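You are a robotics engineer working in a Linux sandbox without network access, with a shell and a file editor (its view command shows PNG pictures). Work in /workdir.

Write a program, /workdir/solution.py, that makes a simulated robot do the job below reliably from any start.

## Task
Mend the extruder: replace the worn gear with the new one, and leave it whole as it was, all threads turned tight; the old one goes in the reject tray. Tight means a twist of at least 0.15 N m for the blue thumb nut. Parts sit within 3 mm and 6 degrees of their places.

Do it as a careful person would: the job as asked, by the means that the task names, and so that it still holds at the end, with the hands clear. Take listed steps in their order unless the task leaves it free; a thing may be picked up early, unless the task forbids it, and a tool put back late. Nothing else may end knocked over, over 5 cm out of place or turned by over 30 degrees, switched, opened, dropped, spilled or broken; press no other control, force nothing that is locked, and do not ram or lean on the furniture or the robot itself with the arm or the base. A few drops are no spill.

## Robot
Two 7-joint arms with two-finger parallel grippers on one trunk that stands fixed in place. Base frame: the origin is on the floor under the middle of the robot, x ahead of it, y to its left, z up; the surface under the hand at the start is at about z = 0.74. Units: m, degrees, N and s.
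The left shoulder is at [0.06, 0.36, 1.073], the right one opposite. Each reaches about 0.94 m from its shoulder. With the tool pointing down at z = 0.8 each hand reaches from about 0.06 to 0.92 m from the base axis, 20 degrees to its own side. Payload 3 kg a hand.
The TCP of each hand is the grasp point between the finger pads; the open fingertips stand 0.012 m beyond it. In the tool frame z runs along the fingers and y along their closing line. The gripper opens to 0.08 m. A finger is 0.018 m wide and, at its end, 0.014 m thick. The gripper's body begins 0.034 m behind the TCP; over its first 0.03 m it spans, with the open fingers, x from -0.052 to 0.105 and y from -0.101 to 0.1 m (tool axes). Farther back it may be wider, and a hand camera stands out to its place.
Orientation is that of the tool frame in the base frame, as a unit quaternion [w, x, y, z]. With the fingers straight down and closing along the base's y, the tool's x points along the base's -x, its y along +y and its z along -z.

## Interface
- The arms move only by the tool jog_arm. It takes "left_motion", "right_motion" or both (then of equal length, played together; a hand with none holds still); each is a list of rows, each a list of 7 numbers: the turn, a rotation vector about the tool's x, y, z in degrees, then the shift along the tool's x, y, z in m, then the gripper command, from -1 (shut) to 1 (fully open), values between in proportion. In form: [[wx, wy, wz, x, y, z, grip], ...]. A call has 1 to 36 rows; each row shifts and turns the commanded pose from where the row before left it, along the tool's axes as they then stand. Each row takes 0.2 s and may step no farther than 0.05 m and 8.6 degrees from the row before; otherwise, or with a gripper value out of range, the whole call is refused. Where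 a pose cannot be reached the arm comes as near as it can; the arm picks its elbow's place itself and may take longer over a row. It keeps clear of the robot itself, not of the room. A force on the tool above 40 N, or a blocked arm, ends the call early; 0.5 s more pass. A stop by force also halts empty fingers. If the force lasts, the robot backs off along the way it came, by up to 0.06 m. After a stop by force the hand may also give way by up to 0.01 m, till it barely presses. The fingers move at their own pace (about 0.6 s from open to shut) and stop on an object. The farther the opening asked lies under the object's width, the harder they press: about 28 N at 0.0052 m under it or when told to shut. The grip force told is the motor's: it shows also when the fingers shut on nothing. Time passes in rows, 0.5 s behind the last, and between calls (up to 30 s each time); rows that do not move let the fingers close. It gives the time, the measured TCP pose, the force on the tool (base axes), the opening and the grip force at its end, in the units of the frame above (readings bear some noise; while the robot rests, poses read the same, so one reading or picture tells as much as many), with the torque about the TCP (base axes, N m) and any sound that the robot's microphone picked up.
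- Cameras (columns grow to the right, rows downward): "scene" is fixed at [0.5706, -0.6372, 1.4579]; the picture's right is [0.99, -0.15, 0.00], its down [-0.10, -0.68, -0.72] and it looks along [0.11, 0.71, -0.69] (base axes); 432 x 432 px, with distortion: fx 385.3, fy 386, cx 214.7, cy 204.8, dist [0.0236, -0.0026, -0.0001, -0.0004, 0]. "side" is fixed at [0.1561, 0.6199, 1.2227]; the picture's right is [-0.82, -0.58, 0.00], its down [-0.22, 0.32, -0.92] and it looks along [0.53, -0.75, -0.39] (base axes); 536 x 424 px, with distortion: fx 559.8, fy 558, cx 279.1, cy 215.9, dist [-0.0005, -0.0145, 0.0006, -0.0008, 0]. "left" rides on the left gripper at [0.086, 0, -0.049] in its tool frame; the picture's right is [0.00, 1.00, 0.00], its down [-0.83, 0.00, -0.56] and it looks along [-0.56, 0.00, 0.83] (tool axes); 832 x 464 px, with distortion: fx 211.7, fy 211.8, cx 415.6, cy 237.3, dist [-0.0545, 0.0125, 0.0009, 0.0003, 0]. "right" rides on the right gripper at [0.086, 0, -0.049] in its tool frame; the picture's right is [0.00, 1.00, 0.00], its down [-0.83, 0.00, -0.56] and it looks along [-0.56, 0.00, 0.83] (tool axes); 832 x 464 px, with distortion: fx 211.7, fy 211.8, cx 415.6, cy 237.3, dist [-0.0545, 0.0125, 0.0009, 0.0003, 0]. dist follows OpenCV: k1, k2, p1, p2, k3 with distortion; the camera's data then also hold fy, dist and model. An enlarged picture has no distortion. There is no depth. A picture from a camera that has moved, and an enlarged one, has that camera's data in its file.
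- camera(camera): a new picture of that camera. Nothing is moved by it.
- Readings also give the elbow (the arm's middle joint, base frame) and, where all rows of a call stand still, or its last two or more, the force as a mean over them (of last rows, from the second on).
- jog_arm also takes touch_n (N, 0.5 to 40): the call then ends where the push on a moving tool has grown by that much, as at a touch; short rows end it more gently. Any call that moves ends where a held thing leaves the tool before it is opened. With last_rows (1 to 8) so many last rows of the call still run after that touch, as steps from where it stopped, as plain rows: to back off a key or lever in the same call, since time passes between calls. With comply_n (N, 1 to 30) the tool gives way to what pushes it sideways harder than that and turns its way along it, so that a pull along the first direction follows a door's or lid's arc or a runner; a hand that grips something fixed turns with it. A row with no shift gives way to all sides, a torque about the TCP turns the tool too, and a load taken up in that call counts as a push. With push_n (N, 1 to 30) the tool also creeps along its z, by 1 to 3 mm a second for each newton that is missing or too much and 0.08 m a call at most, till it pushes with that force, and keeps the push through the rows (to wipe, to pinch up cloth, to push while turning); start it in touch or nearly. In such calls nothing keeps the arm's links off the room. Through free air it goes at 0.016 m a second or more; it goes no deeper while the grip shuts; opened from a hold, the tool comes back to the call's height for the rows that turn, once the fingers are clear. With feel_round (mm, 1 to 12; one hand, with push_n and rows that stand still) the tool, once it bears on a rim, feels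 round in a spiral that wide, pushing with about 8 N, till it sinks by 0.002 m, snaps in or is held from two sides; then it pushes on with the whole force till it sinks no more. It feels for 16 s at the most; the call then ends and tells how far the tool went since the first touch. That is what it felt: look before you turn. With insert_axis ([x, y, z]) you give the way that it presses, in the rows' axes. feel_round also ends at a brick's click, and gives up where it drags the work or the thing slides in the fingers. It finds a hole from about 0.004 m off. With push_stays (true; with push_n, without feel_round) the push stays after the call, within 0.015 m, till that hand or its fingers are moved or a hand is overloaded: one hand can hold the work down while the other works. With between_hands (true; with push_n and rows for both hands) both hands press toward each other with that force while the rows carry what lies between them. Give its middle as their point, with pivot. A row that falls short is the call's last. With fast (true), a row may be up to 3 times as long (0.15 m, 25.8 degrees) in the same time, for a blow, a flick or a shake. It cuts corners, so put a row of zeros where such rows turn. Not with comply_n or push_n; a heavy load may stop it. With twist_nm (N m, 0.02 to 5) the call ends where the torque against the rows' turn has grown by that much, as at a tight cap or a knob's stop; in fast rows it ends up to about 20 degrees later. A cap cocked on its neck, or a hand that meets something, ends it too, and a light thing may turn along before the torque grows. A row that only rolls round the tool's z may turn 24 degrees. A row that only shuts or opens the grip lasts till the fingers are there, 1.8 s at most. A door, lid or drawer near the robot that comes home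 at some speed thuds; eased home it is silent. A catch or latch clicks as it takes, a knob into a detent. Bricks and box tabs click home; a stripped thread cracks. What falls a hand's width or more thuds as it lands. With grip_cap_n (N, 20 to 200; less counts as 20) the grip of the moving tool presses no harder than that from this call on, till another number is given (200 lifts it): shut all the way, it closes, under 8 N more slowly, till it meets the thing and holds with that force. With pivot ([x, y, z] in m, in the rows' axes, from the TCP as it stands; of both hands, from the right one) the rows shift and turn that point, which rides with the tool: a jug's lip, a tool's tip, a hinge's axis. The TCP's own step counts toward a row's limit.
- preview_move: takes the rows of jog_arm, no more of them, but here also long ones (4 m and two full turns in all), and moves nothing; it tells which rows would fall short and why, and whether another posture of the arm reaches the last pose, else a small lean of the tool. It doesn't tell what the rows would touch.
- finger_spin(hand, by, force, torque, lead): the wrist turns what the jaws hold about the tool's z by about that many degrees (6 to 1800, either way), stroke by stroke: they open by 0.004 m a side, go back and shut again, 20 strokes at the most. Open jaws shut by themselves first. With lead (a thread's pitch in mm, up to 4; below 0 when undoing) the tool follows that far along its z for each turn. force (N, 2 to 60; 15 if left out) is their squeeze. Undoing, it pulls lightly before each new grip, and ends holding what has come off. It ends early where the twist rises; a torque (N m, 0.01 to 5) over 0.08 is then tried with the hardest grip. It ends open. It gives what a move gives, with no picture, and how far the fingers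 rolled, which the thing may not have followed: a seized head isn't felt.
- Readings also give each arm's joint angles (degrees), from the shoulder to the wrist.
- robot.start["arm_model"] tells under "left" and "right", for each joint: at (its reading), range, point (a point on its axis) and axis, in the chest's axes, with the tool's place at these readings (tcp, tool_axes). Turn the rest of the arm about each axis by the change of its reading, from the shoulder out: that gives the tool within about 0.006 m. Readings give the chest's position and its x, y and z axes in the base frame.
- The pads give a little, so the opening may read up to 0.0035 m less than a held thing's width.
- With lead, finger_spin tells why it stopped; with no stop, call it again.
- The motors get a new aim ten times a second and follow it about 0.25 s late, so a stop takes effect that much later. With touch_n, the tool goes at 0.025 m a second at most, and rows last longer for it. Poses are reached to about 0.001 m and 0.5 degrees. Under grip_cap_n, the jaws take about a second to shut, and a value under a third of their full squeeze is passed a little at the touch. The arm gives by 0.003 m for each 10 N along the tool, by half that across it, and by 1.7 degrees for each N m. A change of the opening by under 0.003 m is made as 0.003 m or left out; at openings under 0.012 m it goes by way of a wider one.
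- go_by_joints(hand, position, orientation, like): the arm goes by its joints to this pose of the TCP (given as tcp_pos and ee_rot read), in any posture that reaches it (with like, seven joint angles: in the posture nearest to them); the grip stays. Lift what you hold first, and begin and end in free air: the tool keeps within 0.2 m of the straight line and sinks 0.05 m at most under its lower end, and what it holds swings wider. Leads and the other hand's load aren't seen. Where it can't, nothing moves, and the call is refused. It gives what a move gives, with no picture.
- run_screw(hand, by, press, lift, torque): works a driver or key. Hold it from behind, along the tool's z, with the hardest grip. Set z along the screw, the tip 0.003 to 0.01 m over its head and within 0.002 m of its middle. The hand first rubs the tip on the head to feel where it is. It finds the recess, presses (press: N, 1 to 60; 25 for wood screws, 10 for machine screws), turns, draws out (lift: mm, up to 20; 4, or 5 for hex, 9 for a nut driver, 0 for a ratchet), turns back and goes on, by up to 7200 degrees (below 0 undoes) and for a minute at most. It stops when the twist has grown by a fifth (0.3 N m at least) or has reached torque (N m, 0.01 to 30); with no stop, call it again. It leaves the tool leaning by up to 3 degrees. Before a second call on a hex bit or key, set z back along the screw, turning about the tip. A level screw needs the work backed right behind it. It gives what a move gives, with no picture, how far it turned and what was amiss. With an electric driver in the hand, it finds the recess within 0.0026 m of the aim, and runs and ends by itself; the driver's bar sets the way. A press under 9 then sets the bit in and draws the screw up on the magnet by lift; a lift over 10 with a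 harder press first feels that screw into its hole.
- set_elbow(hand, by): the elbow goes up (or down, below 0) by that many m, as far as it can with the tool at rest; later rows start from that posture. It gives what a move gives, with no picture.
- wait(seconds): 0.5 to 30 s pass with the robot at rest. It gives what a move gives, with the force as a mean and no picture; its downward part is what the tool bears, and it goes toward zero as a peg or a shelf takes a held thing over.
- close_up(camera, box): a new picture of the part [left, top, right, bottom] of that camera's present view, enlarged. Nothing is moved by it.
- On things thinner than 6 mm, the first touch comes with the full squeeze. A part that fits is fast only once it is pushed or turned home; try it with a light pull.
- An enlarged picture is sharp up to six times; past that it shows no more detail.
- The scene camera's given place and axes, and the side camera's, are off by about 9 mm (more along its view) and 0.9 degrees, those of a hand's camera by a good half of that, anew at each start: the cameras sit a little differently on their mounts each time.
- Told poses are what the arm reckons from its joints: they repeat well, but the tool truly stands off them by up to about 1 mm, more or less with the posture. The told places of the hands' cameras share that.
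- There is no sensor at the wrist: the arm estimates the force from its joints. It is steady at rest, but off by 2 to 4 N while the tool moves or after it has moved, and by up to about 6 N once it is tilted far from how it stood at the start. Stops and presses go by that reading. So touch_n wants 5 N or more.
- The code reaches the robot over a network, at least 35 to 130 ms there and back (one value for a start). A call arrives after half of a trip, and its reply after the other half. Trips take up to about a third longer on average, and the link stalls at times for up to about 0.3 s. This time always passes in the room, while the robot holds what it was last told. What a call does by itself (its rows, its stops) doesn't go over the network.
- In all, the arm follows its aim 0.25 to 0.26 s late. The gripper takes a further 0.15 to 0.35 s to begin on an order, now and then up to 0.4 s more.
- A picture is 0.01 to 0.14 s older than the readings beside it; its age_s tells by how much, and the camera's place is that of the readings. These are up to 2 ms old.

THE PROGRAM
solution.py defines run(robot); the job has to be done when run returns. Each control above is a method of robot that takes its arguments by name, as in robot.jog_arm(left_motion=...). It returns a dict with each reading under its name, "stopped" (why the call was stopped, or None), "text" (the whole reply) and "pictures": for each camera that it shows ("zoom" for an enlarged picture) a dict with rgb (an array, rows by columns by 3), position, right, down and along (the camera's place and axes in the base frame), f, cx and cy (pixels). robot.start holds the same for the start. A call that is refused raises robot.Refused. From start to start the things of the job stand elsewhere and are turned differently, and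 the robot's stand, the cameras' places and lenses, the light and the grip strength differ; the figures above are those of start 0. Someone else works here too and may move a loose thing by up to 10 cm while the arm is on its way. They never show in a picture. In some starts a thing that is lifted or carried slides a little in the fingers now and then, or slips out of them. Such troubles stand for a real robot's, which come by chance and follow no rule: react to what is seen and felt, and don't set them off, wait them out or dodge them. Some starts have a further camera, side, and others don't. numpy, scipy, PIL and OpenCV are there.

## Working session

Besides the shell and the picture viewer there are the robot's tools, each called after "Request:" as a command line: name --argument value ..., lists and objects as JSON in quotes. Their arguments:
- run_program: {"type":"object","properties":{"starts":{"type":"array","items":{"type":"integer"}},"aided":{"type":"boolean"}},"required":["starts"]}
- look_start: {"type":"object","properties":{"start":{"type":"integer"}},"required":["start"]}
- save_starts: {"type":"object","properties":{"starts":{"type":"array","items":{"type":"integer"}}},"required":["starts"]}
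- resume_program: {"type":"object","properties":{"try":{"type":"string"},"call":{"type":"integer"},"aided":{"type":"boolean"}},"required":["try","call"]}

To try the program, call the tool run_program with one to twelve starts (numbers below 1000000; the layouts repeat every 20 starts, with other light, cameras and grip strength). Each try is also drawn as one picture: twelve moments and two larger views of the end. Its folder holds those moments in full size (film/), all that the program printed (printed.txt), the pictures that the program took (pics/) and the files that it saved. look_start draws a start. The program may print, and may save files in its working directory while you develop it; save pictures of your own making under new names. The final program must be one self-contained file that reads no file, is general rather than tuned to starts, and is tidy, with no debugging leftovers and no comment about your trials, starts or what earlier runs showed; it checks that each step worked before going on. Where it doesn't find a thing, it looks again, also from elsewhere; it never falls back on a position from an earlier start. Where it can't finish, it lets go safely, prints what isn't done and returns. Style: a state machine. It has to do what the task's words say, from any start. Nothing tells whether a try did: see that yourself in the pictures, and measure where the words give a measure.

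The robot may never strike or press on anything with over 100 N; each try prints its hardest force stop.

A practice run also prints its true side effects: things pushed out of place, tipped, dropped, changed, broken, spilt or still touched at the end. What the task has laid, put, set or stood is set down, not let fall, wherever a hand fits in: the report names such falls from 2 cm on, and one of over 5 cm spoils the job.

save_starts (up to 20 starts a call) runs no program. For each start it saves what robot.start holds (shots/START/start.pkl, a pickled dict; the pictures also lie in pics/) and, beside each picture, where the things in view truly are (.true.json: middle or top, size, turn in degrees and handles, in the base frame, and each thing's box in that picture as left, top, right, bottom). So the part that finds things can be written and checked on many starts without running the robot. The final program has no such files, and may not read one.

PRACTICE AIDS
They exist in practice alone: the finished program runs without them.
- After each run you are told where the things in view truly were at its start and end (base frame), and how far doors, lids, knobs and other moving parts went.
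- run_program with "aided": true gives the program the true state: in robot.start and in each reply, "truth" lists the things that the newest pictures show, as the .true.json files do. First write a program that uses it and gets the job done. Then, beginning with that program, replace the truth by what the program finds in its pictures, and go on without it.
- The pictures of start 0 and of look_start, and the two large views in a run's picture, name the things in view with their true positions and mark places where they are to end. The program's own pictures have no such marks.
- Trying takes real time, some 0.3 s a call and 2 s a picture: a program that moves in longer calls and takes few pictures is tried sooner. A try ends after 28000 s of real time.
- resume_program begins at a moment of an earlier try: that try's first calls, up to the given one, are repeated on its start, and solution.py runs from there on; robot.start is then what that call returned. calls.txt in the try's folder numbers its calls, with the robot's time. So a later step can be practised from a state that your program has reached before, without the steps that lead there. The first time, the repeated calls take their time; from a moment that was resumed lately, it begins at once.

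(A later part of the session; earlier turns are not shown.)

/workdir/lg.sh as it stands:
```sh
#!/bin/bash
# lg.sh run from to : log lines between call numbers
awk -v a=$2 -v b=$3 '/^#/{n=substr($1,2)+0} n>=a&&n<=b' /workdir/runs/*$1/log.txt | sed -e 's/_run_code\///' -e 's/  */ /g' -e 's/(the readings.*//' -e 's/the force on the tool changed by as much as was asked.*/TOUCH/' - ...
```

Request:
run_program --starts '[1,2,3,5,7,9,10,11,13,15,17,18]' --aided true

```text
start 1: the program ran to its end; ended at 1171 s after 715 calls; force stops 0; side effects: none; picture: runs/017_start1/film.png
truly, at the start (base frame, m): new gear middle [0.622, 0.253, 0.756], turned 105.0 degrees; extruder cover middle [0.585, 0.05, 0.83], turned -90.0 degrees; blue thumb nut middle [0.585, 0.096, 0.841], turned -90.0 degrees; blue thumb nut middle [0.585, 0.004, 0.841], turned -90.0 degrees; feed wheel middle [0.585, 0.05, 0.848], turned -90.0 degrees; worn gear middle [0.585, 0.05, 0.81], turned -90.0 degrees; scrap top [0.556, -0.089, 0.752], turned -175.0 degrees; reject tray middle [0.556, -0.089, 0.76], turned -175.0 degrees; extruder body middle [0.585, 0.05, 0.799], turned -90.0 degrees; extruder parts board middle [0.585, 0.05, 0.748], turned -90.0 degrees; extruder leaflet middle [0.896, 0.137, 0.873], turned -84.0 degrees
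truly, at the end (base frame, m): new gear middle [0.584, 0.052, 0.81], turned 104.0 degrees; extruder cover middle [0.585, 0.052, 0.83], turned -90.0 degrees; blue thumb nut middle [0.584, 0.098, 0.841], turned 100.0 degrees; blue thumb nut middle [0.584, 0.006, 0.841], turned 175.0 degrees; feed wheel middle [0.584, 0.052, 0.848], turned 78.0 degrees; worn gear middle [0.563, -0.089, 0.761], turned 0.0 degrees; scrap top [0.556, -0.089, 0.752], turned -175.0 degrees
drop feed whee #41 lean 82
PARK: .
PARK: the feed wheel does not stand upright yet
drop thumb nut #144 lean 85
PARK: .
drop worn gear #293 lean 75
REJECT: .
drop thumb nut #500 lean 83
FIT: .
drop feed whee #610 lean 0
FIT: .
PARK: the feed wheel does not stand upright yet
Done: the new gear is in, the extruder is whole and the worn gear is in the reject tray.

start 2: the program ran to its end; ended at 1089 s after 691 calls; force stops 0; side effects: ex worn was dropped, not set down; picture: runs/017_start2/film.png
truly, at the start (base frame, m): new gear middle [0.645, 0.184, 0.756], turned -171.0 degrees; extruder cover middle [0.635, -0.05, 0.83], turned -90.0 degrees; blue thumb nut middle [0.635, -0.004, 0.841], turned -90.0 degrees; blue thumb nut middle [0.635, -0.096, 0.841], turned -90.0 degrees; feed wheel middle [0.635, -0.05, 0.848], turned -90.0 degrees; worn gear middle [0.635, -0.05, 0.81], turned -90.0 degrees; scrap top [0.565, -0.29, 0.752], turned -90.0 degrees; extruder body middle [0.635, -0.05, 0.799], turned -90.0 degrees; reject tray middle [0.565, -0.29, 0.76], turned -90.0 degrees; extruder parts board middle [0.635, -0.05, 0.748], turned -90.0 degrees
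truly, at the end (base frame, m): new gear middle [0.635, -0.049, 0.81], turned 169.0 degrees; extruder cover middle [0.635, -0.049, 0.83], turned -91.0 degrees; blue thumb nut middle [0.635, -0.003, 0.841], turned 78.0 degrees; blue thumb nut middle [0.634, -0.095, 0.841], turned 101.0 degrees; feed wheel middle [0.634, -0.049, 0.848], turned -63.0 degrees; worn gear middle [0.571, -0.28, 0.761], turned -2.0 degrees; scrap top [0.568, -0.289, 0.752], turned -92.0 degrees; reject tray middle [0.568, -0.289, 0.76], turned -92.0 degrees
drop feed whee #40 lean 90
PARK: .
PARK: the feed wheel slipped from the fingers
drop thumb nut #184 lean 73
PARK: .
PARK: the thumb nut is not where it was set down
drop worn gear #312 lean 97
REJECT: .
PICK_UP: the right hand met something on its way
PICK_UP: the right hand met something on its way
PICK_UP: the worn gear lies where the hand does not fit
PICK_UP: the worn gear lies where the hand does not fit
PICK_UP: the worn gear lies where the hand does not fit
NEXT: the worn gear is left as it lies in the tray
PICK_UP: the new gear is not where it was
Done: the new gear is in, the extruder is whole and the worn gear is in the reject tray.

start 3: the program ran to its end; ended at 448 s after 298 calls; force stops 0; side effects: none; picture: runs/017_start3/film.png
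truly, at the start (base frame, m): new gear middle [0.567, 0.199, 0.756], turned -53.0 degrees; extruder cover middle [0.535, 0.0, 0.83], turned -90.0 degrees; blue thumb nut middle [0.535, 0.046, 0.841], turned -90.0 degrees; blue thumb nut middle [0.535, -0.046, 0.841], turned -90.0 degrees; feed wheel middle [0.535, 0.0, 0.848], turned -90.0 degrees; worn gear middle [0.535, 0.0, 0.81], turned -90.0 degrees; scrap top [0.529, -0.136, 0.752], turned -169.0 degrees; reject tray middle [0.529, -0.136, 0.76], turned -169.0 degrees; extruder body middle [0.535, 0.0, 0.799], turned -90.0 degrees; extruder parts board middle [0.535, 0.0, 0.748], turned -90.0 degrees; extruder leaflet middle [0.882, -0.065, 0.873], turned -102.0 degrees
truly, at the end (base frame, m): new gear middle [0.567, 0.199, 0.756], turned -53.0 degrees; ball bearing middle [0.526, 0.183, 0.756], turned 35.0 degrees; extruder cover middle [0.524, 0.25, 0.752], turned -90.0 degrees; blue thumb nut middle [0.512, 0.164, 0.755], turned 119.0 degrees; blue thumb nut middle [0.446, 0.128, 0.755], turned -114.0 degrees; feed wheel middle [0.53, 0.129, 0.755], turned -89.0 degrees; worn gear middle [0.534, 0.0, 0.81], turned -90.0 degrees; scrap top [0.529, -0.136, 0.752], turned -169.0 degrees; reject tray middle [0.529, -0.136, 0.76], turned -169.0 degrees
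drop bearing #199 lean 96
PARK: .
PICK_UP: the bearing lies where the hand does not fit
PICK_UP: the bearing lies where the hand does not fit
PICK_UP: the bearing lies where the hand does not fit
PICK_UP: the bearing lies where the hand does not fit
PICK_UP: the bearing lies where the hand does not fit
PICK_UP: the bearing lies where the hand does not fit
PICK_UP: the bearing lies where the hand does not fit
PICK_UP: the bearing lies where the hand does not fit
PICK_UP: the bearing lies where the hand does not fit
Not done: the bearing lies where the hand does not fit. Still to do: park the bearing, reject the worn gear, fit the new gear, fit the bearing, fit the cover, fit the thumb nut, fit the thumb nut, fit the feed wheel.

start 5: the program ran to its end; ended at 758 s after 447 calls; force stops 0; side effects: none; picture: runs/017_start5/film.png
truly, at the start (base frame, m): new gear middle [0.59, 0.284, 0.756], turned 14.0 degrees; extruder cover middle [0.685, 0.1, 0.83], turned -90.0 degrees; blue thumb nut middle [0.685, 0.146, 0.841], turned -90.0 degrees; blue thumb nut middle [0.685, 0.054, 0.841], turned -90.0 degrees; feed wheel middle [0.685, 0.1, 0.848], turned -90.0 degrees; worn gear middle [0.685, 0.1, 0.81], turned -90.0 degrees; scrap top [0.615, -0.14, 0.752], turned -90.0 degrees; reject tray middle [0.615, -0.14, 0.76], turned -90.0 degrees; extruder body middle [0.685, 0.1, 0.799], turned -90.0 degrees; extruder parts board middle [0.685, 0.1, 0.748], turned -90.0 degrees
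truly, at the end (base frame, m): new gear middle [0.59, 0.284, 0.756], turned 14.0 degrees; ball bearing middle [0.685, 0.101, 0.821], turned -91.0 degrees; extruder cover middle [0.633, 0.265, 0.76], turned -88.0 degrees; blue thumb nut middle [0.656, 0.264, 0.755], turned -124.0 degrees; blue thumb nut middle [0.59, 0.227, 0.755], turned -118.0 degrees; feed wheel middle [0.674, 0.228, 0.755], turned -90.0 degrees; worn gear middle [0.685, 0.101, 0.81], turned -91.0 degrees; scrap top [0.615, -0.14, 0.752], turned -90.0 degrees
drop cover #170 lean 15
PARK: .
PICK_UP: the cover lies where the hand does not fit
PICK_UP: the cover lies where the hand does not fit
PICK_UP: the cover lies where the hand does not fit
PICK_UP: the cover lies where the hand does not fit
PICK_UP: the cover lies where the hand does not fit
PICK_UP: the cover lies where the hand does not fit
PICK_UP: the cover lies where the hand does not fit
PICK_UP: the cover lies where the hand does not fit
PICK_UP: the cover lies where the hand does not fit
Not done: the cover lies where the hand does not fit. Still to do: park the cover, park the bearing, reject the worn gear, fit the new gear, fit the bearing, fit the cover, fit the thumb nut, fit the thumb nut, fit the feed wheel.

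start 7: the program ran to its end; ended at 364 s after 204 calls; force stops 0; side effects: none; picture: runs/017_start7/film.png
truly, at the start (base frame, m): new gear middle [0.579, 0.307, 0.756], turned -80.0 degrees; extruder cover middle [0.685, 0.05, 0.83], turned -90.0 degrees; blue thumb nut middle [0.685, 0.096, 0.841], turned -90.0 degrees; blue thumb nut middle [0.685, 0.004, 0.841], turned -90.0 degrees; feed wheel middle [0.685, 0.05, 0.848], turned -90.0 degrees; worn gear middle [0.685, 0.05, 0.81], turned -90.0 degrees; scrap top [0.615, -0.19, 0.752], turned -90.0 degrees; reject tray middle [0.615, -0.19, 0.76], turned -90.0 degrees; extruder body middle [0.685, 0.05, 0.799], turned -90.0 degrees; extruder parts board middle [0.685, 0.05, 0.748], turned -90.0 degrees
truly, at the end (base frame, m): new gear middle [0.579, 0.307, 0.756], turned -80.0 degrees; extruder cover middle [0.685, 0.049, 0.83], turned -90.0 degrees; blue thumb nut middle [0.685, 0.095, 0.841], turned -90.0 degrees; blue thumb nut middle [0.703, 0.175, 0.755], turned -115.0 degrees; feed wheel middle [0.675, 0.178, 0.755], turned -117.0 degrees; worn gear middle [0.685, 0.05, 0.81], turned -90.0 degrees; scrap top [0.615, -0.19, 0.752], turned -90.0 degrees; reject tray middle [0.615, -0.19, 0.76], turned -90.0 degrees
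drop feed whee #42 lean 85
PARK: .
PICK_UP: the feed wheel lies where the hand does not fit
drop thumb nut #124 lean 0
PARK: .
PICK_UP: the thumb nut lies where the hand does not fit
PICK_UP: the thumb nut lies where the hand does not fit
PICK_UP: the thumb nut lies where the hand does not fit
PICK_UP: the thumb nut lies where the hand does not fit
PICK_UP: the thumb nut lies where the hand does not fit
PICK_UP: the thumb nut lies where the hand does not fit
PICK_UP: the thumb nut lies where the hand does not fit
PICK_UP: the thumb nut lies where the hand does not fit
PICK_UP: the thumb nut lies where the hand does not fit
Not done: the thumb nut lies where the hand does not fit. Still to do: park the thumb nut, park the thumb nut, park the cover, park the bearing, reject the worn gear, fit the new gear, fit the bearing, fit the cover, fit the thumb nut, fit the thumb nut, fit the feed wheel.

start 9: the program ran to its end; ended at 1581 s after 985 calls; force stops 2, the hardest at 40 N; side effects: none; picture: runs/017_start9/film.png
truly, at the start (base frame, m): new gear middle [0.546, 0.339, 0.756], turned -22.0 degrees; extruder cover middle [0.535, 0.15, 0.83], turned -90.0 degrees; blue thumb nut middle [0.535, 0.196, 0.841], turned -90.0 degrees; blue thumb nut middle [0.535, 0.104, 0.841], turned -90.0 degrees; feed wheel middle [0.535, 0.15, 0.848], turned -90.0 degrees; worn gear middle [0.535, 0.15, 0.81], turned -90.0 degrees; scrap top [0.465, -0.09, 0.752], turned -90.0 degrees; reject tray middle [0.465, -0.09, 0.76], turned -90.0 degrees; extruder body middle [0.535, 0.15, 0.799], turned -90.0 degrees; extruder parts board middle [0.535, 0.15, 0.748], turned -90.0 degrees
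truly, at the end (base frame, m): new gear middle [0.535, 0.151, 0.81], turned 37.0 degrees; extruder cover middle [0.535, 0.151, 0.83], turned -93.0 degrees; blue thumb nut middle [0.537, 0.197, 0.841], turned -2.0 degrees; blue thumb nut middle [0.533, 0.105, 0.841], turned 105.0 degrees; feed wheel middle [0.535, 0.151, 0.848], turned -32.0 degrees; worn gear middle [0.466, -0.092, 0.761], turned 0.0 degrees; scrap top [0.465, -0.092, 0.752], turned -91.0 degrees; extruder body middle [0.535, 0.151, 0.799], turned -93.0 degrees; yellow cloth middle [0.709, -0.481, 0.761], its own corners [[0.652, -0.545, 0.741], [0.627, -0.478, 0.741], [0.782, -0.49, 0.741], [0.758, -0.595, 0.742]], 24% lying open; extruder parts board middle [0.535, 0.149, 0.748], turned -90.0 degrees
drop feed whee #40 lean 87
PARK: .
drop thumb nut #121 lean 82
PARK: .
drop thumb nut #198 lean 0
PARK: .
PICK_UP: the thumb nut lies where the hand does not fit
drop cover #251 lean 1
PARK: .
drop bearing #308 lean 67
PARK: .
drop worn gear #366 lean 62
REJECT: .
PICK_UP: the right hand was stopped in row 1 (right hand): the force on the tool passed its limit at 40 N (the readings are from after the stop); the commanded pose is now the measured one
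FIT: the new gear sits badly in the fingers and is taken up anew
drop thumb nut #531 lean 91
FIT: .
FIT: the thumb nut sits badly in the fingers and is taken up anew
drop feed whee #774 lean 0
FIT: .
PICK_UP: the feed wheel lies where the hand does not fit
PARK: the feed wheel does not stand upright yet
PICK_UP: the left hand was stopped in row 1 (left hand): the force on the tool passed its limit at 40 N (the readings are from after the stop); the commanded pose is now the measured one
Done: the new gear is in, the extruder is whole and the worn gear is in the reject tray.

start 10: the program ran to its end; ended at 597 s after 334 calls; force stops 0; side effects: none; picture: runs/017_start10/film.png
truly, at the start (base frame, m): new gear middle [0.621, 0.334, 0.756], turned -155.0 degrees; extruder cover middle [0.585, 0.15, 0.83], turned -90.0 degrees; blue thumb nut middle [0.585, 0.196, 0.841], turned -90.0 degrees; blue thumb nut middle [0.585, 0.104, 0.841], turned -90.0 degrees; feed wheel middle [0.585, 0.15, 0.848], turned -90.0 degrees; worn gear middle [0.585, 0.15, 0.81], turned -90.0 degrees; scrap top [0.515, -0.09, 0.752], turned -90.0 degrees; reject tray middle [0.515, -0.09, 0.76], turned -90.0 degrees; extruder body middle [0.585, 0.15, 0.799], turned -90.0 degrees; extruder parts board middle [0.585, 0.15, 0.748], turned -90.0 degrees
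truly, at the end (base frame, m): new gear middle [0.621, 0.334, 0.756], turned -155.0 degrees; extruder cover middle [0.585, 0.151, 0.83], turned -90.0 degrees; blue thumb nut middle [0.496, 0.39, 0.76], turned -169.0 degrees; blue thumb nut middle [0.631, 0.447, 0.755], turned -103.0 degrees; feed wheel middle [0.568, 0.277, 0.755], turned -90.0 degrees; worn gear middle [0.585, 0.151, 0.81], turned -90.0 degrees; scrap top [0.515, -0.09, 0.752], turned -90.0 degrees; extruder body middle [0.585, 0.15, 0.799], turned -90.0 degrees
drop thumb nut #90 lean 92
PARK: .
drop thumb nut #173 lean 0
PARK: .
PARK: the thumb nut does not stand upright yet
PICK_UP: the left hand met something on its way
PICK_UP: the left hand met something on its way
PICK_UP: the left hand met something on its way
PICK_UP: the left hand met something on its way
PICK_UP: the left hand met something on its way
PICK_UP: the left hand met something on its way
PICK_UP: the left hand met something on its way
PICK_UP: the left hand met something on its way
Not done: the left hand met something on its way. Still to do: park the thumb nut, park the cover, park the bearing, reject the worn gear, fit the new gear, fit the bearing, fit the cover, fit the thumb nut, fit the thumb nut, fit the feed wheel.

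start 11: the program ran to its end; ended at 923 s after 597 calls; force stops 0; side effects: none; picture: runs/017_start11/film.png
truly, at the start (base frame, m): new gear middle [0.539, 0.295, 0.756], turned -132.0 degrees; extruder cover middle [0.585, 0.1, 0.83], turned -90.0 degrees; blue thumb nut middle [0.585, 0.146, 0.841], turned -90.0 degrees; blue thumb nut middle [0.585, 0.054, 0.841], turned -90.0 degrees; feed wheel middle [0.585, 0.1, 0.848], turned -90.0 degrees; worn gear middle [0.585, 0.1, 0.81], turned -90.0 degrees; scrap top [0.515, -0.14, 0.752], turned -90.0 degrees; reject tray middle [0.515, -0.14, 0.76], turned -90.0 degrees; extruder body middle [0.585, 0.1, 0.799], turned -90.0 degrees; extruder parts board middle [0.585, 0.1, 0.748], turned -90.0 degrees
truly, at the end (base frame, m): new gear middle [0.584, 0.102, 0.81], turned -100.0 degrees; extruder cover middle [0.584, 0.102, 0.83], turned -92.0 degrees; blue thumb nut middle [0.585, 0.148, 0.841], turned -23.0 degrees; blue thumb nut middle [0.582, 0.056, 0.841], turned 103.0 degrees; feed wheel middle [0.584, 0.102, 0.848], turned -91.0 degrees; worn gear middle [0.522, -0.14, 0.761], turned -180.0 degrees; scrap top [0.516, -0.14, 0.752], turned -90.0 degrees; reject tray middle [0.516, -0.14, 0.76], turned -90.0 degrees
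drop worn gear #228 lean 70
REJECT: .
drop thumb nut #354 lean 0
FIT: .
Done: the new gear is in, the extruder is whole and the worn gear is in the reject tray.

start 13: the program ran to its end; ended at 543 s after 399 calls; force stops 0; side effects: none; picture: runs/017_start13/film.png
truly, at the start (base frame, m): new gear middle [0.664, 0.392, 0.756], turned 123.0 degrees; extruder cover middle [0.635, 0.15, 0.83], turned -90.0 degrees; blue thumb nut middle [0.635, 0.196, 0.841], turned -90.0 degrees; blue thumb nut middle [0.635, 0.104, 0.841], turned -90.0 degrees; feed wheel middle [0.635, 0.15, 0.848], turned -90.0 degrees; scrap top [0.565, -0.09, 0.752], turned -90.0 degrees; reject tray middle [0.565, -0.09, 0.76], turned -90.0 degrees; extruder body middle [0.635, 0.15, 0.799], turned -90.0 degrees; extruder parts board middle [0.635, 0.15, 0.748], turned -90.0 degrees; yellow cloth middle [0.809, -0.481, 0.761], its own corners [[0.752, -0.545, 0.741], [0.727, -0.478, 0.741], [0.882, -0.49, 0.741], [0.858, -0.595, 0.742]], 24% lying open; extruder leaflet middle [0.989, 0.095, 0.873], turned -73.0 degrees
truly, at the end (base frame, m): new gear middle [0.664, 0.392, 0.756], turned 124.0 degrees; ball bearing middle [0.656, 0.225, 0.757], turned 83.0 degrees; extruder cover middle [0.6, 0.36, 0.752], turned -89.0 degrees; blue thumb nut middle [0.534, 0.294, 0.755], turned -115.0 degrees; blue thumb nut middle [0.696, 0.276, 0.755], turned -114.0 degrees; feed wheel middle [0.613, 0.276, 0.755], turned -90.0 degrees; worn gear middle [0.634, 0.149, 0.81], turned -91.0 degrees; scrap top [0.565, -0.09, 0.752], turned -90.0 degrees
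drop bearing #188 lean 0
PARK: .
PICK_UP: the bearing lies where the hand does not fit
PICK_UP: the bearing lies where the hand does not fit
PICK_UP: the bearing lies where the hand does not fit
PICK_UP: the bearing lies where the hand does not fit
PICK_UP: the bearing lies where the hand does not fit
PICK_UP: the bearing lies where the hand does not fit
PICK_UP: the bearing lies where the hand does not fit
PICK_UP: the bearing lies where the hand does not fit
PICK_UP: the bearing lies where the hand does not fit
Not done: the bearing lies where the hand does not fit. Still to do: park the bearing, reject the worn gear, fit the new gear, fit the bearing, fit the cover, fit the thumb nut, fit the thumb nut, fit the feed wheel.

start 15: the program ran to its end; ended at 847 s after 505 calls; force stops 0; side effects: none; picture: runs/017_start15/film.png
truly, at the start (base frame, m): new gear middle [0.641, 0.171, 0.756], turned -130.0 degrees; extruder cover middle [0.585, 0.0, 0.83], turned -90.0 degrees; blue thumb nut middle [0.585, 0.046, 0.841], turned -90.0 degrees; blue thumb nut middle [0.585, -0.046, 0.841], turned -90.0 degrees; feed wheel middle [0.585, 0.0, 0.848], turned -90.0 degrees; worn gear middle [0.585, 0.0, 0.81], turned -90.0 degrees; scrap top [0.515, -0.24, 0.752], turned -90.0 degrees; reject tray middle [0.515, -0.24, 0.76], turned -90.0 degrees; extruder body middle [0.585, 0.0, 0.799], turned -90.0 degrees; extruder parts board middle [0.585, 0.0, 0.748], turned -90.0 degrees; extruder leaflet middle [0.878, 0.09, 0.873], turned -86.0 degrees
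truly, at the end (base frame, m): new gear middle [0.641, 0.171, 0.756], turned -130.0 degrees; extruder cover middle [0.584, -0.001, 0.83], turned -91.0 degrees; blue thumb nut middle [0.582, 0.267, 0.759], turned -180.0 degrees; blue thumb nut middle [0.595, 0.285, 0.755], turned -112.0 degrees; feed wheel middle [0.542, 0.33, 0.755], turned -89.0 degrees; worn gear middle [0.584, 0.0, 0.81], turned -91.0 degrees; scrap top [0.515, -0.24, 0.752], turned -90.0 degrees; extruder leaflet middle [0.923, 0.09, 0.873], turned -90.0 degrees; extruder body middle [0.584, 0.0, 0.799], turned -91.0 degrees; extruder parts board middle [0.585, 0.0, 0.748], turned -90.0 degrees; reject tray middle [0.515, -0.24, 0.76], turned -90.0 degrees
drop feed whee #37 lean 72
PARK: .
drop thumb nut #115 lean 89
PARK: .
drop thumb nut #190 lean 64
PARK: .
PICK_UP: the thumb nut is not where it was
PICK_UP: the thumb nut is not where it was
PICK_UP: the left hand met something on its way
PICK_UP: the left hand met something on its way
PICK_UP: the left hand met something on its way
PICK_UP: the left hand does not get to its aim
PICK_UP: the left hand met something on its way
PICK_UP: the left hand met something on its way
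PICK_UP: the left hand does not get to its aim
LEAVE: the left hand does not get to its aim
LEAVE: the left hand does not get to its aim
Not done: the left hand does not get to its aim. Still to do: park the thumb nut, park the cover, park the bearing, reject the worn gear, fit the new gear, fit the bearing, fit the cover, fit the thumb nut, fit the thumb nut, fit the feed wheel.

start 17: the program ran to its end; ended at 770 s after 424 calls; force stops 0; side effects: none; picture: runs/017_start17/film.png
truly, at the start (base frame, m): new gear middle [0.697, 0.157, 0.756], turned 5.0 degrees; extruder cover middle [0.635, 0.0, 0.83], turned -90.0 degrees; blue thumb nut middle [0.635, 0.046, 0.841], turned -90.0 degrees; blue thumb nut middle [0.635, -0.046, 0.841], turned -90.0 degrees; feed wheel middle [0.635, 0.0, 0.848], turned -90.0 degrees; worn gear middle [0.635, 0.0, 0.81], turned -90.0 degrees; scrap top [0.565, -0.24, 0.752], turned -90.0 degrees; reject tray middle [0.565, -0.24, 0.76], turned -90.0 degrees; extruder body middle [0.635, 0.0, 0.799], turned -90.0 degrees; extruder parts board middle [0.635, 0.0, 0.748], turned -90.0 degrees
truly, at the end (base frame, m): new gear middle [0.697, 0.157, 0.756], turned 5.0 degrees; extruder cover middle [0.635, -0.001, 0.83], turned -90.0 degrees; blue thumb nut middle [0.635, 0.045, 0.841], turned -90.0 degrees; blue thumb nut middle [0.601, 0.126, 0.755], turned 150.0 degrees; feed wheel middle [0.65, 0.269, 0.755], turned -62.0 degrees; worn gear middle [0.635, -0.001, 0.81], turned -90.0 degrees; scrap top [0.565, -0.24, 0.752], turned -90.0 degrees; reject tray middle [0.565, -0.24, 0.76], turned -90.0 degrees
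drop feed whee #36 lean 76
PARK: .
PARK: the feed wheel does not stand upright yet
PARK: the feed wheel slipped from the fingers
PARK: the feed wheel does not stand upright yet
PARK: the feed wheel does not stand upright yet
PARK: the feed wheel does not stand upright yet
drop thumb nut #254 lean 93
PARK: .
PICK_UP: the thumb nut lies where the hand does not fit
PICK_UP: the thumb nut lies where the hand does not fit
PICK_UP: the thumb nut is not where it was
PICK_UP: the thumb nut is not where it was
PICK_UP: the thumb nut is not where it was
PICK_UP: the thumb nut lies where the hand does not fit
PICK_UP: the thumb nut is not where it was
PICK_UP: the thumb nut is not where it was
PICK_UP: the thumb nut lies where the hand does not fit
Not done: the thumb nut lies where the hand does not fit. Still to do: park the thumb nut, park the thumb nut, park the cover, park the bearing, reject the worn gear, fit the new gear, fit the bearing, fit the cover, fit the thumb nut, fit the thumb nut, fit the feed wheel.

start 18: the program ran to its end; ended at 798 s after 489 calls; force stops 0; side effects: none; picture: runs/017_start18/film.png
truly, at the start (base frame, m): new gear middle [0.596, 0.37, 0.756], turned -152.0 degrees; extruder cover middle [0.635, 0.15, 0.83], turned -90.0 degrees; blue thumb nut middle [0.635, 0.196, 0.841], turned -90.0 degrees; blue thumb nut middle [0.635, 0.104, 0.841], turned -90.0 degrees; feed wheel middle [0.635, 0.15, 0.848], turned -90.0 degrees; worn gear middle [0.635, 0.15, 0.81], turned -90.0 degrees; scrap top [0.565, -0.09, 0.752], turned -90.0 degrees; reject tray middle [0.565, -0.09, 0.76], turned -90.0 degrees; extruder body middle [0.635, 0.15, 0.799], turned -90.0 degrees; extruder parts board middle [0.635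, 0.15, 0.748], turned -90.0 degrees
truly, at the end (base frame, m): new gear middle [0.635, 0.15, 0.81], turned -146.0 degrees; extruder cover middle [0.634, 0.149, 0.83], turned -90.0 degrees; blue thumb nut middle [0.649, 0.234, 0.755], turned -121.0 degrees; blue thumb nut middle [0.632, 0.281, 0.755], turned -112.0 degrees; feed wheel middle [0.656, 0.398, 0.755], turned -98.0 degrees; worn gear middle [0.567, -0.09, 0.761], turned 180.0 degrees; scrap top [0.565, -0.09, 0.752], turned -90.0 degrees
drop feed whee #40 lean 78
PARK: .
PARK: the feed wheel does not stand upright yet
drop worn gear #279 lean 97
REJECT: .
drop thumb nut #409 lean 0
FIT: .
PICK_UP: the thumb nut lies where the hand does not fit
PICK_UP: the thumb nut lies where the hand does not fit
PICK_UP: the thumb nut lies where the hand does not fit
PICK_UP: the thumb nut lies where the hand does not fit
PICK_UP: the thumb nut lies where the hand does not fit
PICK_UP: the thumb nut lies where the hand does not fit
PICK_UP: the thumb nut lies where the hand does not fit
PICK_UP: the thumb nut lies where the hand does not fit
PICK_UP: the thumb nut lies where the hand does not fit
Not done: the thumb nut lies where the hand does not fit. Still to do: fit the thumb nut, fit the thumb nut, fit the feed wheel.
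```

```bash
cd /workdir && for s in 10 15 9 2; do echo "== $s"; awk '/^#/{n=$1} /^!!/{print n,$0}' runs/017_start$s/log.txt | cut -c1-90 | head -14; done
```

```text
== 10
#90 !! STAGED thumb nut lean 92
#173 !! STAGED thumb nut lean 0
#207 !! park Mishap the thumb nut does not stand upright yet
#215 !! pick_up Mishap the left hand met something on its way
#229 !! pick_up Mishap the left hand met something on its way
#246 !! pick_up Mishap the left hand met something on its way
#262 !! pick_up Mishap the left hand met something on its way
#279 !! pick_up Mishap the left hand met something on its way
#293 !! pick_up Mishap the left hand met something on its way
#310 !! pick_up Mishap the left hand met something on its way
#327 !! pick_up Mishap the left hand met something on its way
== 15
#37 !! STAGED feed wheel lean 72
#115 !! STAGED thumb nut lean 89
#190 !! STAGED thumb nut lean 64
#291 !! pick_up Mishap the thumb nut is not where it was
#299 !! size_up OutOfReach the left hand does not get to its aim
#308 !! size_up OutOfReach the left hand does not get to its aim
#317 !! pick_up Mishap the thumb nut is not where it was
#336 !! size_up OutOfReach the left hand does not get to its aim
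#371 !! pick_up Mishap the left hand met something on its way
#404 !! pick_up Mishap the left hand met something on its way
#433 !! pick_up Mishap the left hand met something on its way
#449 !! pick_up OutOfReach the left hand does not get to its aim
#466 !! pick_up Mishap the left hand met something on its way
#479 !! pick_up Mishap the left hand met something on its way
== 9
#40 !! STAGED feed wheel lean 87
#121 !! STAGED thumb nut lean 82
#198 !! STAGED thumb nut lean 0
#207 !! pick_up Mishap the thumb nut lies where the hand does not fit
#251 !! STAGED cover lean 1
#308 !! STAGED bearing lean 67
#366 !! STAGED worn gear lean 62
#383 !! pick_up Mishap the right hand was stopped in row 1 (right hand): the force on the 
#531 !! STAGED thumb nut lean 91
#774 !! STAGED feed wheel lean 0
#822 !! pick_up Mishap the feed wheel lies where the hand does not fit
#897 !! park Mishap the feed wheel does not stand upright yet
#929 !! pick_up Mishap the left hand was stopped in row 1 (left hand): the force on the to
== 2
#40 !! STAGED feed wheel lean 90
#61 !! park Mishap the feed wheel slipped from the fingers
#184 !! STAGED thumb nut lean 73
#218 !! park Mishap the thumb nut is not where it was set down
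#312 !! STAGED worn gear lean 97
#325 !! pick_up Mishap the right hand met something on its way
#342 !! pick_up Mishap the right hand met something on its way
#351 !! pick_up Mishap the worn gear lies where the hand does not fit
#359 !! pick_up Mishap the worn gear lies where the hand does not fit
#367 !! pick_up Mishap the worn gear lies where the hand does not fit
#380 !! pick_up Mishap the new gear is not where it was
```

```bash
cd /workdir && ./lg.sh 017_start10 196 232 190 | grep -v "sup "; echo; ./lg.sh 017_start9 372 384 190| grep -v "sup "; echo;  ./lg.sh 017_start9 920 930 190| grep -v "sup "
```

```text
#196 375s park/travel/go l [506.1, 397.4, 907.8] y-89.6 j7 -137.0 F [-1.1, -0.2, -0.4] Mz -0.22 op 0.0227 39.3 
#197 379s park/approach/feel l [506.2, 396.8, 823.5] y-89.6 j7 -148.8 F [-2.3, 0.6, 0.3] Mz -0.03 op 0.0227 38.9 
#198 state/park/look close_up [316, 140, 530, 354]
#199 381s set_down/approach/feel l [506.0, 397.5, 790.8] y-89.1 j7 -152.5 F [1.2, 0.8, 0.9] Mz -0.23 op 0.0227 38.9 
#200 383s park/set_down/feel l [506.2, 397.1, 780.8] y-89.6 j7 -153.8 F [-0.8, 0.1, 1.3] Mz -0.27 op 0.0227 38.5 
#201 384s set_down/let_go/grip l [506.1, 396.9, 780.6] y-89.7 j7 -154.5 F [0.2, 0.8, 0.4] Mz -0.37 op 0.0374 0.1 
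#202 386s set_down/rise/go l [505.6, 397.4, 823.7] y-89.7 j7 -149.0 F [0.9, -0.5, -1.0] Mz -0.22 op 0.0374 0.0 
#203 388s travel/rise/go l [505.1, 396.9, 903.0] y-89.7 j7 -138.0 F [-1.2, -1.0, -1.0] Mz -0.16 op 0.0374 0.0 
#204 390s hover_over/travel/go l [506.6, 330.3, 903.8] y-89.8 j7 -86.1 F [-0.5, 0.5, 0.3] Mz -0.41 op 0.0799 0.0 
#205 set_down/size_up/look close_up [351, 97, 490, 179]
#206 392s hover_over/travel/go l [506.0, 460.6, 903.2] y-89.9 j7 -103.5 F [-0.4, -1.2, -0.5] Mz -0.31 op 0.0799 0.1 
#207 set_down/size_up/look close_up [350, 219, 489, 297]
 > size_up True thumb nut err [ 0.4 -0.2 0.5] yaw -79.0/-169.0 tilt 90.0/90 at [0.496, 0.39, 0.76]
!! park Mishap the thumb nut does not stand upright yet
== recover thumb nut attempts 2
#208 393s recover/grip l [506.2, 460.4, 903.4] y-89.9 j7 -103.3 F [-0.4, -1.1, -0.5] Mz -0.31 op 0.0799 0.0 
#209 395s _run_module_as_main/recover r [449.8, -400.0, 1097.5] y0.1 j7 2.3 F [1.1, -0.4, -0.2] Mz -0.07 op 0.0799 0.1 
== pick_up thumb nut attempts 2
#210 397s pick_up/travel/go l [496.3, 390.0, 890.6] y-79.1 j7 -35.5 F [-1.6, 0.7, 2.0] Mz -0.34 op 0.0378 0.1 
#211 401s pick_up/approach/feel l [496.7, 390.3, 809.3] y-79.2 j7 -29.5 F [-2.6, 0.7, 0.8] Mz -0.35 op 0.0378 0.1 
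#212 pick_up/see_loose/look close_up [351, 274, 490, 369]
 > see_loose True thumb nut err [ 0.6 -0.3 0.5] yaw -79.9/-169.0 tilt 90.0/90 at [0.496, 0.39, 0.76]
#213 403s close_on/approach/feel l [496.0, 389.3, 784.8] y-79.8 j7 -28.2 F [1.4, 0.6, 0.9] Mz 0.04 op 0.0378 0.2 
#214 404s close_on/reach/go l [497.1, 389.7, 784.3] y-79.8 j7 -28.3 F [0.6, 0.8, 0.7] Mz 0.02 op 0.0378 0.0 
#215 406s close_on/approach/feel l [497.0, 390.2, 768.6] y-79.7 j7 -26.7 F [0.2, 1.5, 1.7] Mz -0.07 op 0.0378 0.5 TOUCH
!! pick_up Mishap the left hand met something on its way
== recover thumb nut attempts 3
#216 407s recover/grip l [496.0, 389.3, 768.8] y-80.0 j7 -26.5 F [0.6, 1.5, 0.5] Mz -0.09 op 0.0497 0.1 
#217 410s recover/rise/go l [495.7, 389.4, 903.3] y-80.0 j7 -37.3 F [-0.1, 1.2, 1.2] Mz -0.12 op 0.0497 0.0 
#218 412s _run_module_as_main/recover r [449.6, -399.9, 1097.6] y0.1 j7 2.3 F [1.9, -0.9, 0.1] Mz -0.21 op 0.0799 0.2 
== search thumb nut attempts 3
#219 414s hover_over/travel/go l [497.5, 369.8, 959.3] y-89.8 j7 -87.3 F [1.0, 0.8, 1.0] Mz -0.2 op 0.0796 0.0 
#220 spot/look_down_on/look close_up [289, 31, 549, 243]
#221 417s hover_over/travel/go l [495.6, 330.4, 902.3] y-89.9 j7 -84.8 F [0.2, -0.7, -1.5] Mz -0.1 op 0.0796 0.1 
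#222 <genexpr>/size_up/look close_up [353, 98, 491, 181]
#223 419s hover_over/travel/go l [496.6, 459.9, 904.0] y-90.0 j7 -102.9 F [0.1, 0.8, 0.5] Mz -0.11 op 0.0796 0.1 
#224 <genexpr>/size_up/look close_up [349, 219, 488, 296]
 > size_up True thumb nut err [ 0.8 -0.2 0.4] yaw -77.7/-169.0 tilt 90.0/90 at [0.496, 0.39, 0.76]
== pick_up thumb nut attempts 3
#225 421s pick_up/travel/go l [496.9, 389.5, 889.1] y-77.6 j7 -53.0 F [-0.2, 1.1, 1.1] Mz -0.32 op 0.0374 0.1 
#226 425s pick_up/approach/feel l [497.1, 389.1, 809.8] y-77.7 j7 -51.3 F [-0.7, 0.6, 1.1] Mz -0.1 op 0.0374 0.0 
#227 pick_up/see_loose/look close_up [352, 240, 491, 340]
 > see_loose True thumb nut err [ 0.6 -0.6 0.4] yaw -79.5/-169.0 tilt 90.0/90 at [0.496, 0.39, 0.76]
#228 428s close_on/approach/feel l [496.3, 389.3, 783.6] y-79.5 j7 -50.9 F [-1.0, 1.9, 1.6] Mz -0.26 op 0.0374 0.0 
#229 429s close_on/approach/feel l [498.1, 389.2, 770.7] y-79.5 j7 -49.8 F [0.3, 1.3, 0.8] Mz -0.01 op 0.0374 0.3 TOUCH
!! pick_up Mishap the left hand met something on its way
== recover thumb nut attempts 4
#230 430s recover/grip l [497.0, 390.0, 770.4] y-79.5 j7 -49.8 F [0.4, 0.9, 0.1] Mz -0.03 op 0.0497 0.0 
#231 434s recover/rise/go l [496.3, 390.0, 903.1] y-79.5 j7 -54.8 F [1.5, 2.4, 0.7] Mz -0.09 op 0.0497 0.0 
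#232 435s _run_module_as_main/recover r [449.6, -400.0, 1097.6] y0.1 j7 2.3 F [1.3, -0.3, 0.0] Mz -0.06 op 0.0799 0.0 
== search thumb nut attempts 4

#372 <genexpr>/size_up/look close_up [340, 90, 479, 172]
#373 681s hover_over/travel/go r [485.5, -98.1, 904.2] y89.7 j7 -57.2 F [-2.4, 1.2, 0.6] Mz 0.13 op 0.08 0.1 
#374 <genexpr>/size_up/look close_up [343, 212, 482, 290]
 > size_up True worn gear err [-0. 0.7 -0.3] yaw -93.7/177.0 tilt 90.0/90 at [0.487, -0.028, 0.757]
== pick_up worn gear attempts 1
#375 683s pick_up/travel/go r [486.4, -27.7, 887.8] y86.3 j7 -47.7 F [-1.5, 1.6, 0.6] Mz 0.19 op 0.0323 0.2 
#376 687s pick_up/approach/feel r [487.0, -27.5, 805.1] y86.3 j7 -46.9 F [-0.5, 1.5, -0.4] Mz 0.3 op 0.0323 0.1 
#377 pick_up/see_loose/look close_up [339, 204, 478, 312]
 > see_loose True worn gear err [ 0.1 0.7 -0.3] yaw -91.6/177.0 tilt 90.0/90 at [0.487, -0.028, 0.757]
#378 689s close_on/approach/feel r [486.8, -26.9, 779.8] y88.5 j7 -47.9 F [-2.0, 1.1, 0.5] Mz 0.08 op 0.0323 0.0 
#379 690s close_on/approach/feel r [487.3, -27.2, 760.7] y88.5 j7 -48.2 F [-1.7, 0.8, 5.4] Mz 0.28 op 0.0323 0.1 
#380 692s close_on/reach/go r [487.2, -27.2, 760.7] y88.5 j7 -48.2 F [-1.2, 1.7, 5.6] Mz 0.29 op 0.0323 0.1 
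#381 692s close_on/reach/go r [487.1, -27.4, 760.7] y88.1 j7 -47.6 F [-1.3, 2.4, 6.8] Mz 0.13 op 0.0323 0.1 
#382 693s close_on/reach/go r [487.3, -27.3, 760.6] y88.6 j7 -48.1 F [-2.1, 0.4, 7.5] Mz 0.23 op 0.0324 0.4 
#383 694s close_on/close_on/grip r [486.6, -28.1, 760.7] y88.5 j7 -47.9 F [-2.3, 2.6, 1.4] Mz 0.13 op 0.0284 0.1 the force on the tool passed its limit at 40 N (the reading stops so far: 1, 
!! pick_up Mishap the right hand was stopped in row 1 (right hand): the force on the tool passed its limit at 40 N 
== recover worn gear attempts 2
#384 695s recover/grip r [487.3, -27.2, 760.4] y88.5 j7 -47.9 F [-2.4, 2.5, 2.3] Mz -0.01 op 0.0404 0.1 

#920 set_down/size_up/look close_up [336, 74, 475, 176]
#921 1502s hover_over/travel/go l [511.4, 491.4, 902.2] y-90.2 j7 -105.4 F [2.0, 1.1, 0.9] Mz -0.08 op 0.08 0.1 
#922 set_down/size_up/look close_up [342, 212, 481, 289]
 > size_up True feed wheel err [ 0.2 -1.3 -1.4] yaw -0.1/-12.0 tilt 7.4/0 at [0.511, 0.421, 0.755]
== pick_up feed wheel attempts 3
#923 1504s pick_up/travel/go l [511.7, 419.3, 887.2] y-90.2 j7 -96.1 F [3.0, 1.4, 1.2] Mz -0.06 op 0.044 0.0 
#924 1508s pick_up/approach/feel l [511.5, 419.2, 804.2] y-90.6 j7 -90.7 F [1.5, 2.0, 3.3] Mz 0.07 op 0.044 0.1 
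#925 pick_up/see_loose/look close_up [336, 195, 475, 320]
 > see_loose True feed wheel err [-0.2 -1.1 -1.4] yaw -0.1/-12.0 tilt 7.4/0 at [0.511, 0.421, 0.755]
#926 1510s close_on/approach/feel l [511.3, 419.8, 779.5] y-90.1 j7 -87.6 F [3.2, 2.1, 0.5] Mz -0.02 op 0.044 0.0 
#927 1512s close_on/approach/feel l [511.3, 419.8, 759.9] y-90.2 j7 -85.3 F [2.7, 1.4, 4.0] Mz -0.12 op 0.044 0.1 
#928 1513s close_on/reach/go l [510.8, 420.1, 760.0] y-90.6 j7 -86.8 F [3.6, -1.5, 4.7] Mz -0.08 op 0.0439 0.0 
#929 1514s close_on/close_on/grip l [510.9, 420.2, 760.2] y-90.6 j7 -86.6 F [4.3, 1.3, 0.8] Mz -0.12 op 0.0352 0.1 the force on the tool passed its limit at 40 N (the reading stops so far: 2
!! pick_up Mishap the left hand was stopped in row 1 (left hand): the force on the tool passed its limit at 40 N 
== recover feed wheel attempts 4
#930 1515s recover/grip l [510.7, 420.2, 760.2] y-90.6 j7 -86.6 F [3.6, 1.4, 0.3] Mz -0.12 op 0.0472 0.1 
```

```bash
cd /workdir && ./lg.sh 017_start15 191 372 170 | grep -v "sup " | grep -v "close_up" | awk 'NR<14 || /==|!!|  >/ || /#28[5-9]|#29|#36[5-9]|#37/' | head -70; echo; ./lg.sh 017_start2 316 343 170 | grep -v "sup "| grep -v close_up
```

```text
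#191 382s recover/grip l [525.4, 252.9, 998.5] y-89.8 j7 -73.7 F [-0.5, 0.1, 1.0] Mz -0.05 op 0.0562 0.1 
#192 384s _run_module_as_main/recover r [449.9, -399.6, 1098.2] y0.0 j7 -3.0 F [1.4, 0.8, -1.5] Mz -0.08 op 0.0799 0.0 
== search thumb nut attempts 1
#193 385s hover_over/travel/go l [523.6, 226.9, 957.9] y-89.8 j7 -72.9 F [-0.1, 0.6, 1.3] Mz -0.05 op 0.0799 0.0 
#195 389s hover_over/travel/go l [527.2, 287.3, 902.8] y-90.3 j7 -84.2 F [0.7, -0.2, 0.8] Mz -0.09 op 0.0799 0.0 
#197 391s hover_over/travel/go l [527.0, 416.2, 902.6] y-89.8 j7 -100.0 F [-0.4, 1.3, 0.4] Mz -0.03 op 0.0799 0.0 
 > size_up False thumb nut at [524.5 246.8 854.6] known False truth [([0.582, 0.267, 0.759], 39), ([0.595, 0.285, 0.755], 0)]
#199 395s hover_over/travel/go l [581.8, 204.3, 903.1] y-90.2 j7 -80.6 F [-1.6, 1.6, 3.2] Mz -0.06 op 0.0799 0.1 
#201 397s hover_over/travel/go l [582.0, 333.8, 903.4] y-90.2 j7 -94.9 F [-1.5, 0.6, 1.4] Mz -0.02 op 0.0799 0.1 
 > size_up False thumb nut at [524.5 246.8 854.6] known False truth [([0.582, 0.267, 0.759], 39), ([0.595, 0.285, 0.755], 0)]
#203 400s hover_over/travel/go l [542.2, 292.2, 903.4] y-89.7 j7 -85.9 F [0.1, 0.3, 2.8] Mz -0.06 op 0.0799 0.0 
#205 402s hover_over/travel/go l [542.6, 422.1, 903.2] y-89.9 j7 -101.8 F [0.0, 1.4, 2.1] Mz -0.03 op 0.0799 0.0 
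 > size_up False thumb nut at [524.5 246.8 854.6] known False truth [([0.582, 0.267, 0.759], 39), ([0.595, 0.285, 0.755], 0)]
#285 510s hover_over/travel/go l [432.8, -190.2, 902.5] y-89.9 j7 -39.2 F [-0.4, 0.3, 2.2] Mz 0.03 op 0.0799 0.0 
#287 512s hover_over/travel/go l [433.0, -61.4, 903.1] y-90.1 j7 -46.7 F [-0.8, -0.9, 1.8] Mz 0.04 op 0.0799 0.1 
== pick_up thumb nut attempts 1
#289 516s pick_up/travel/go l [432.9, -131.9, 888.6] y0.1 j7 48.9 F [-0.8, 1.4, 2.6] Mz -0.15 op 0.0382 0.0 
#290 521s pick_up/approach/feel l [432.8, -131.4, 792.3] y-0.5 j7 45.9 F [-1.7, 0.2, 2.1] Mz 0.04 op 0.0382 0.0 
!! pick_up Mishap the thumb nut is not where it was
== recover thumb nut attempts 2
#292 522s recover/grip l [432.8, -131.4, 792.4] y-0.5 j7 45.9 F [-1.6, 0.3, 2.1] Mz 0.06 op 0.05 0.1 
#293 525s recover/rise/go l [433.8, -131.1, 903.1] y-0.5 j7 49.8 F [-0.5, 1.5, 1.3] Mz -0.22 op 0.05 0.1 
#294 527s _run_module_as_main/recover r [450.1, -399.6, 1098.0] y0.0 j7 -3.1 F [0.2, 1.1, -0.4] Mz -0.11 op 0.0799 0.2 
== search thumb nut attempts 2
#295 530s hover_over/travel/go l [433.9, -151.7, 958.5] y-90.1 j7 -41.3 F [-0.8, 1.3, 4.2] Mz -0.04 op 0.0799 0.1 
#297 533s hover_over/travel/go l [431.7, -250.6, 915.5] y-90.0 j7 -36.4 F [0.5, 1.6, 1.6] Mz 0.03 op 0.0799 0.1 
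#298 534s hover_over/travel/go l [432.2, -251.6, 915.7] y-90.0 j7 -36.4 F [0.1, 1.8, 0.7] Mz -0.02 op 0.0799 0.0 
#299 535s hover_over/travel/go l [431.2, -251.8, 915.6] y-90.0 j7 -36.3 F [0.2, 1.1, 1.6] Mz -0.08 op 0.0799 0.0 
!! size_up OutOfReach the left hand does not get to its aim
!! size_up OutOfReach the left hand does not get to its aim
== pick_up thumb nut attempts 2
!! pick_up Mishap the thumb nut is not where it was
== recover thumb nut attempts 3
== search thumb nut attempts 3
!! size_up OutOfReach the left hand does not get to its aim
#366 644s hover_over/travel/go l [632.4, 55.3, 903.0] y-89.8 j7 -56.0 F [-1.7, 1.0, 1.4] Mz -0.03 op 0.0799 0.0 
#368 645s hover_over/travel/go l [631.6, 167.8, 902.9] y-89.8 j7 -66.8 F [0.6, -0.1, 1.4] Mz -0.03 op 0.0799 0.1 
== pick_up thumb nut attempts 3
#370 650s pick_up/travel/go l [794.0, 93.2, 887.1] y26.3 j7 43.6 F [-1.1, 1.1, 0.8] Mz 0.03 op 0.0378 0.0 
#371 654s pick_up/approach/feel l [796.4, 93.9, 816.7] y26.1 j7 43.2 F [-0.9, 1.2, 4.3] Mz 0.07 op 0.0378 0.1 TOUCH
!! pick_up Mishap the left hand met something on its way
== recover thumb nut attempts 4
#372 656s recover/grip l [795.4, 94.4, 816.4] y26.1 j7 43.0 F [-0.9, 1.7, 3.3] Mz -0.02 op 0.0497 0.0 

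#317 564s hover_over/travel/go r [584.7, -218.0, 904.1] y90.1 j7 -73.0 F [-1.3, 2.2, -1.5] Mz 0.05 op 0.08 0.0 
#319 566s hover_over/travel/go r [584.3, -348.8, 903.1] y90.1 j7 -87.6 F [1.2, 1.8, -0.3] Mz 0.14 op 0.08 0.0 
 > size_up True worn gear err [-0.1 1.2 0.5] yaw -90.5/180.0 tilt 90.0/90 at [0.585, -0.281, 0.761]
== pick_up worn gear attempts 1
#321 568s pick_up/travel/go r [584.7, -279.4, 887.9] y89.4 j7 -78.5 F [0.0, 1.0, 0.4] Mz 0.05 op 0.032 0.0 
#322 572s pick_up/approach/feel r [585.2, -280.2, 809.4] y89.4 j7 -76.5 F [-0.5, -0.7, -0.5] Mz -0.08 op 0.032 0.0 
 > see_loose True worn gear err [0.1 1.3 0.5] yaw -90.5/180.0 tilt 90.0/90 at [0.585, -0.281, 0.761]
#324 574s close_on/approach/feel r [585.0, -279.6, 785.3] y89.4 j7 -76.8 F [0.1, 0.2, -0.9] Mz -0.03 op 0.0319 0.0 
#325 575s close_on/approach/feel r [585.9, -279.3, 785.0] y89.4 j7 -76.6 F [1.6, 1.3, 0.3] Mz 0.24 op 0.032 0.0 TOUCH
!! pick_up Mishap the right hand met something on its way
== recover worn gear attempts 2
#326 576s recover/grip r [585.9, -279.3, 784.9] y89.4 j7 -76.6 F [1.7, 1.2, -1.3] Mz 0.23 op 0.044 0.2 
#327 579s recover/rise/go r [585.7, -279.6, 902.8] y89.4 j7 -78.8 F [0.6, 2.1, -1.1] Mz -0.01 op 0.044 0.2 
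#328 580s _run_module_as_main/recover r [585.7, -279.6, 902.7] y89.4 j7 -78.8 F [0.6, 2.0, -1.0] Mz 0.01 op 0.044 0.1 
== search worn gear attempts 2
#329 581s hover_over/travel/go r [585.5, -259.4, 958.8] y90.4 j7 -78.8 F [0.5, 1.6, -1.1] Mz 0.03 op 0.08 0.0 
#331 584s hover_over/travel/go r [582.9, -217.4, 903.1] y89.8 j7 -72.4 F [-1.9, 0.3, 0.4] Mz -0.05 op 0.08 0.0 
#333 586s hover_over/travel/go r [582.1, -346.8, 903.8] y90.0 j7 -87.2 F [0.0, 1.4, 0.4] Mz 0.04 op 0.08 0.3 
 > size_up True worn gear err [-0.7 1.2 0.5] yaw -91.6/-2.0 tilt 90.0/90 at [0.584, -0.28, 0.761]
== pick_up worn gear attempts 2
#335 593s pick_up/travel/go r [584.1, -279.1, 886.6] y-91.8 j7 96.7 F [1.2, 0.6, -1.0] Mz -0.03 op 0.0315 0.0 
#336 596s pick_up/approach/feel r [583.7, -279.1, 810.6] y-91.8 j7 93.9 F [0.2, 0.7, -1.1] Mz 0.16 op 0.0315 0.1 
 > see_loose True worn gear err [-0.4 1.2 0.5] yaw -92.7/-2.0 tilt 90.0/90 at [0.584, -0.28, 0.761]
#338 598s close_on/approach/feel r [584.5, -278.9, 784.9] y-92.8 j7 94.0 F [-1.3, 1.1, 3.0] Mz -0.05 op 0.0314 0.1 
#339 600s close_on/reach/go r [582.8, -278.6, 785.0] y-92.8 j7 94.0 F [-0.5, 0.1, 1.7] Mz -0.04 op 0.0315 0.0 
#340 600s close_on/reach/go r [584.3, -278.8, 785.0] y-92.8 j7 93.7 F [-2.3, 1.6, 4.3] Mz -0.07 op 0.0314 0.1 
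#341 601s close_on/reach/go r [583.3, -278.7, 785.1] y-92.8 j7 93.7 F [-1.7, 2.4, 4.5] Mz -0.14 op 0.0314 0.0 
#342 603s close_on/approach/feel r [584.6, -279.4, 784.9] y-92.8 j7 93.9 F [0.0, 2.5, 5.3] Mz -0.12 op 0.0314 0.1 TOUCH
!! pick_up Mishap the right hand met something on its way
== recover worn gear attempts 3
#343 604s recover/grip r [584.6, -279.4, 785.3] y-92.8 j7 93.9 F [0.8, 3.0, 0.8] Mz -0.12 op 0.0435 0.0 
```

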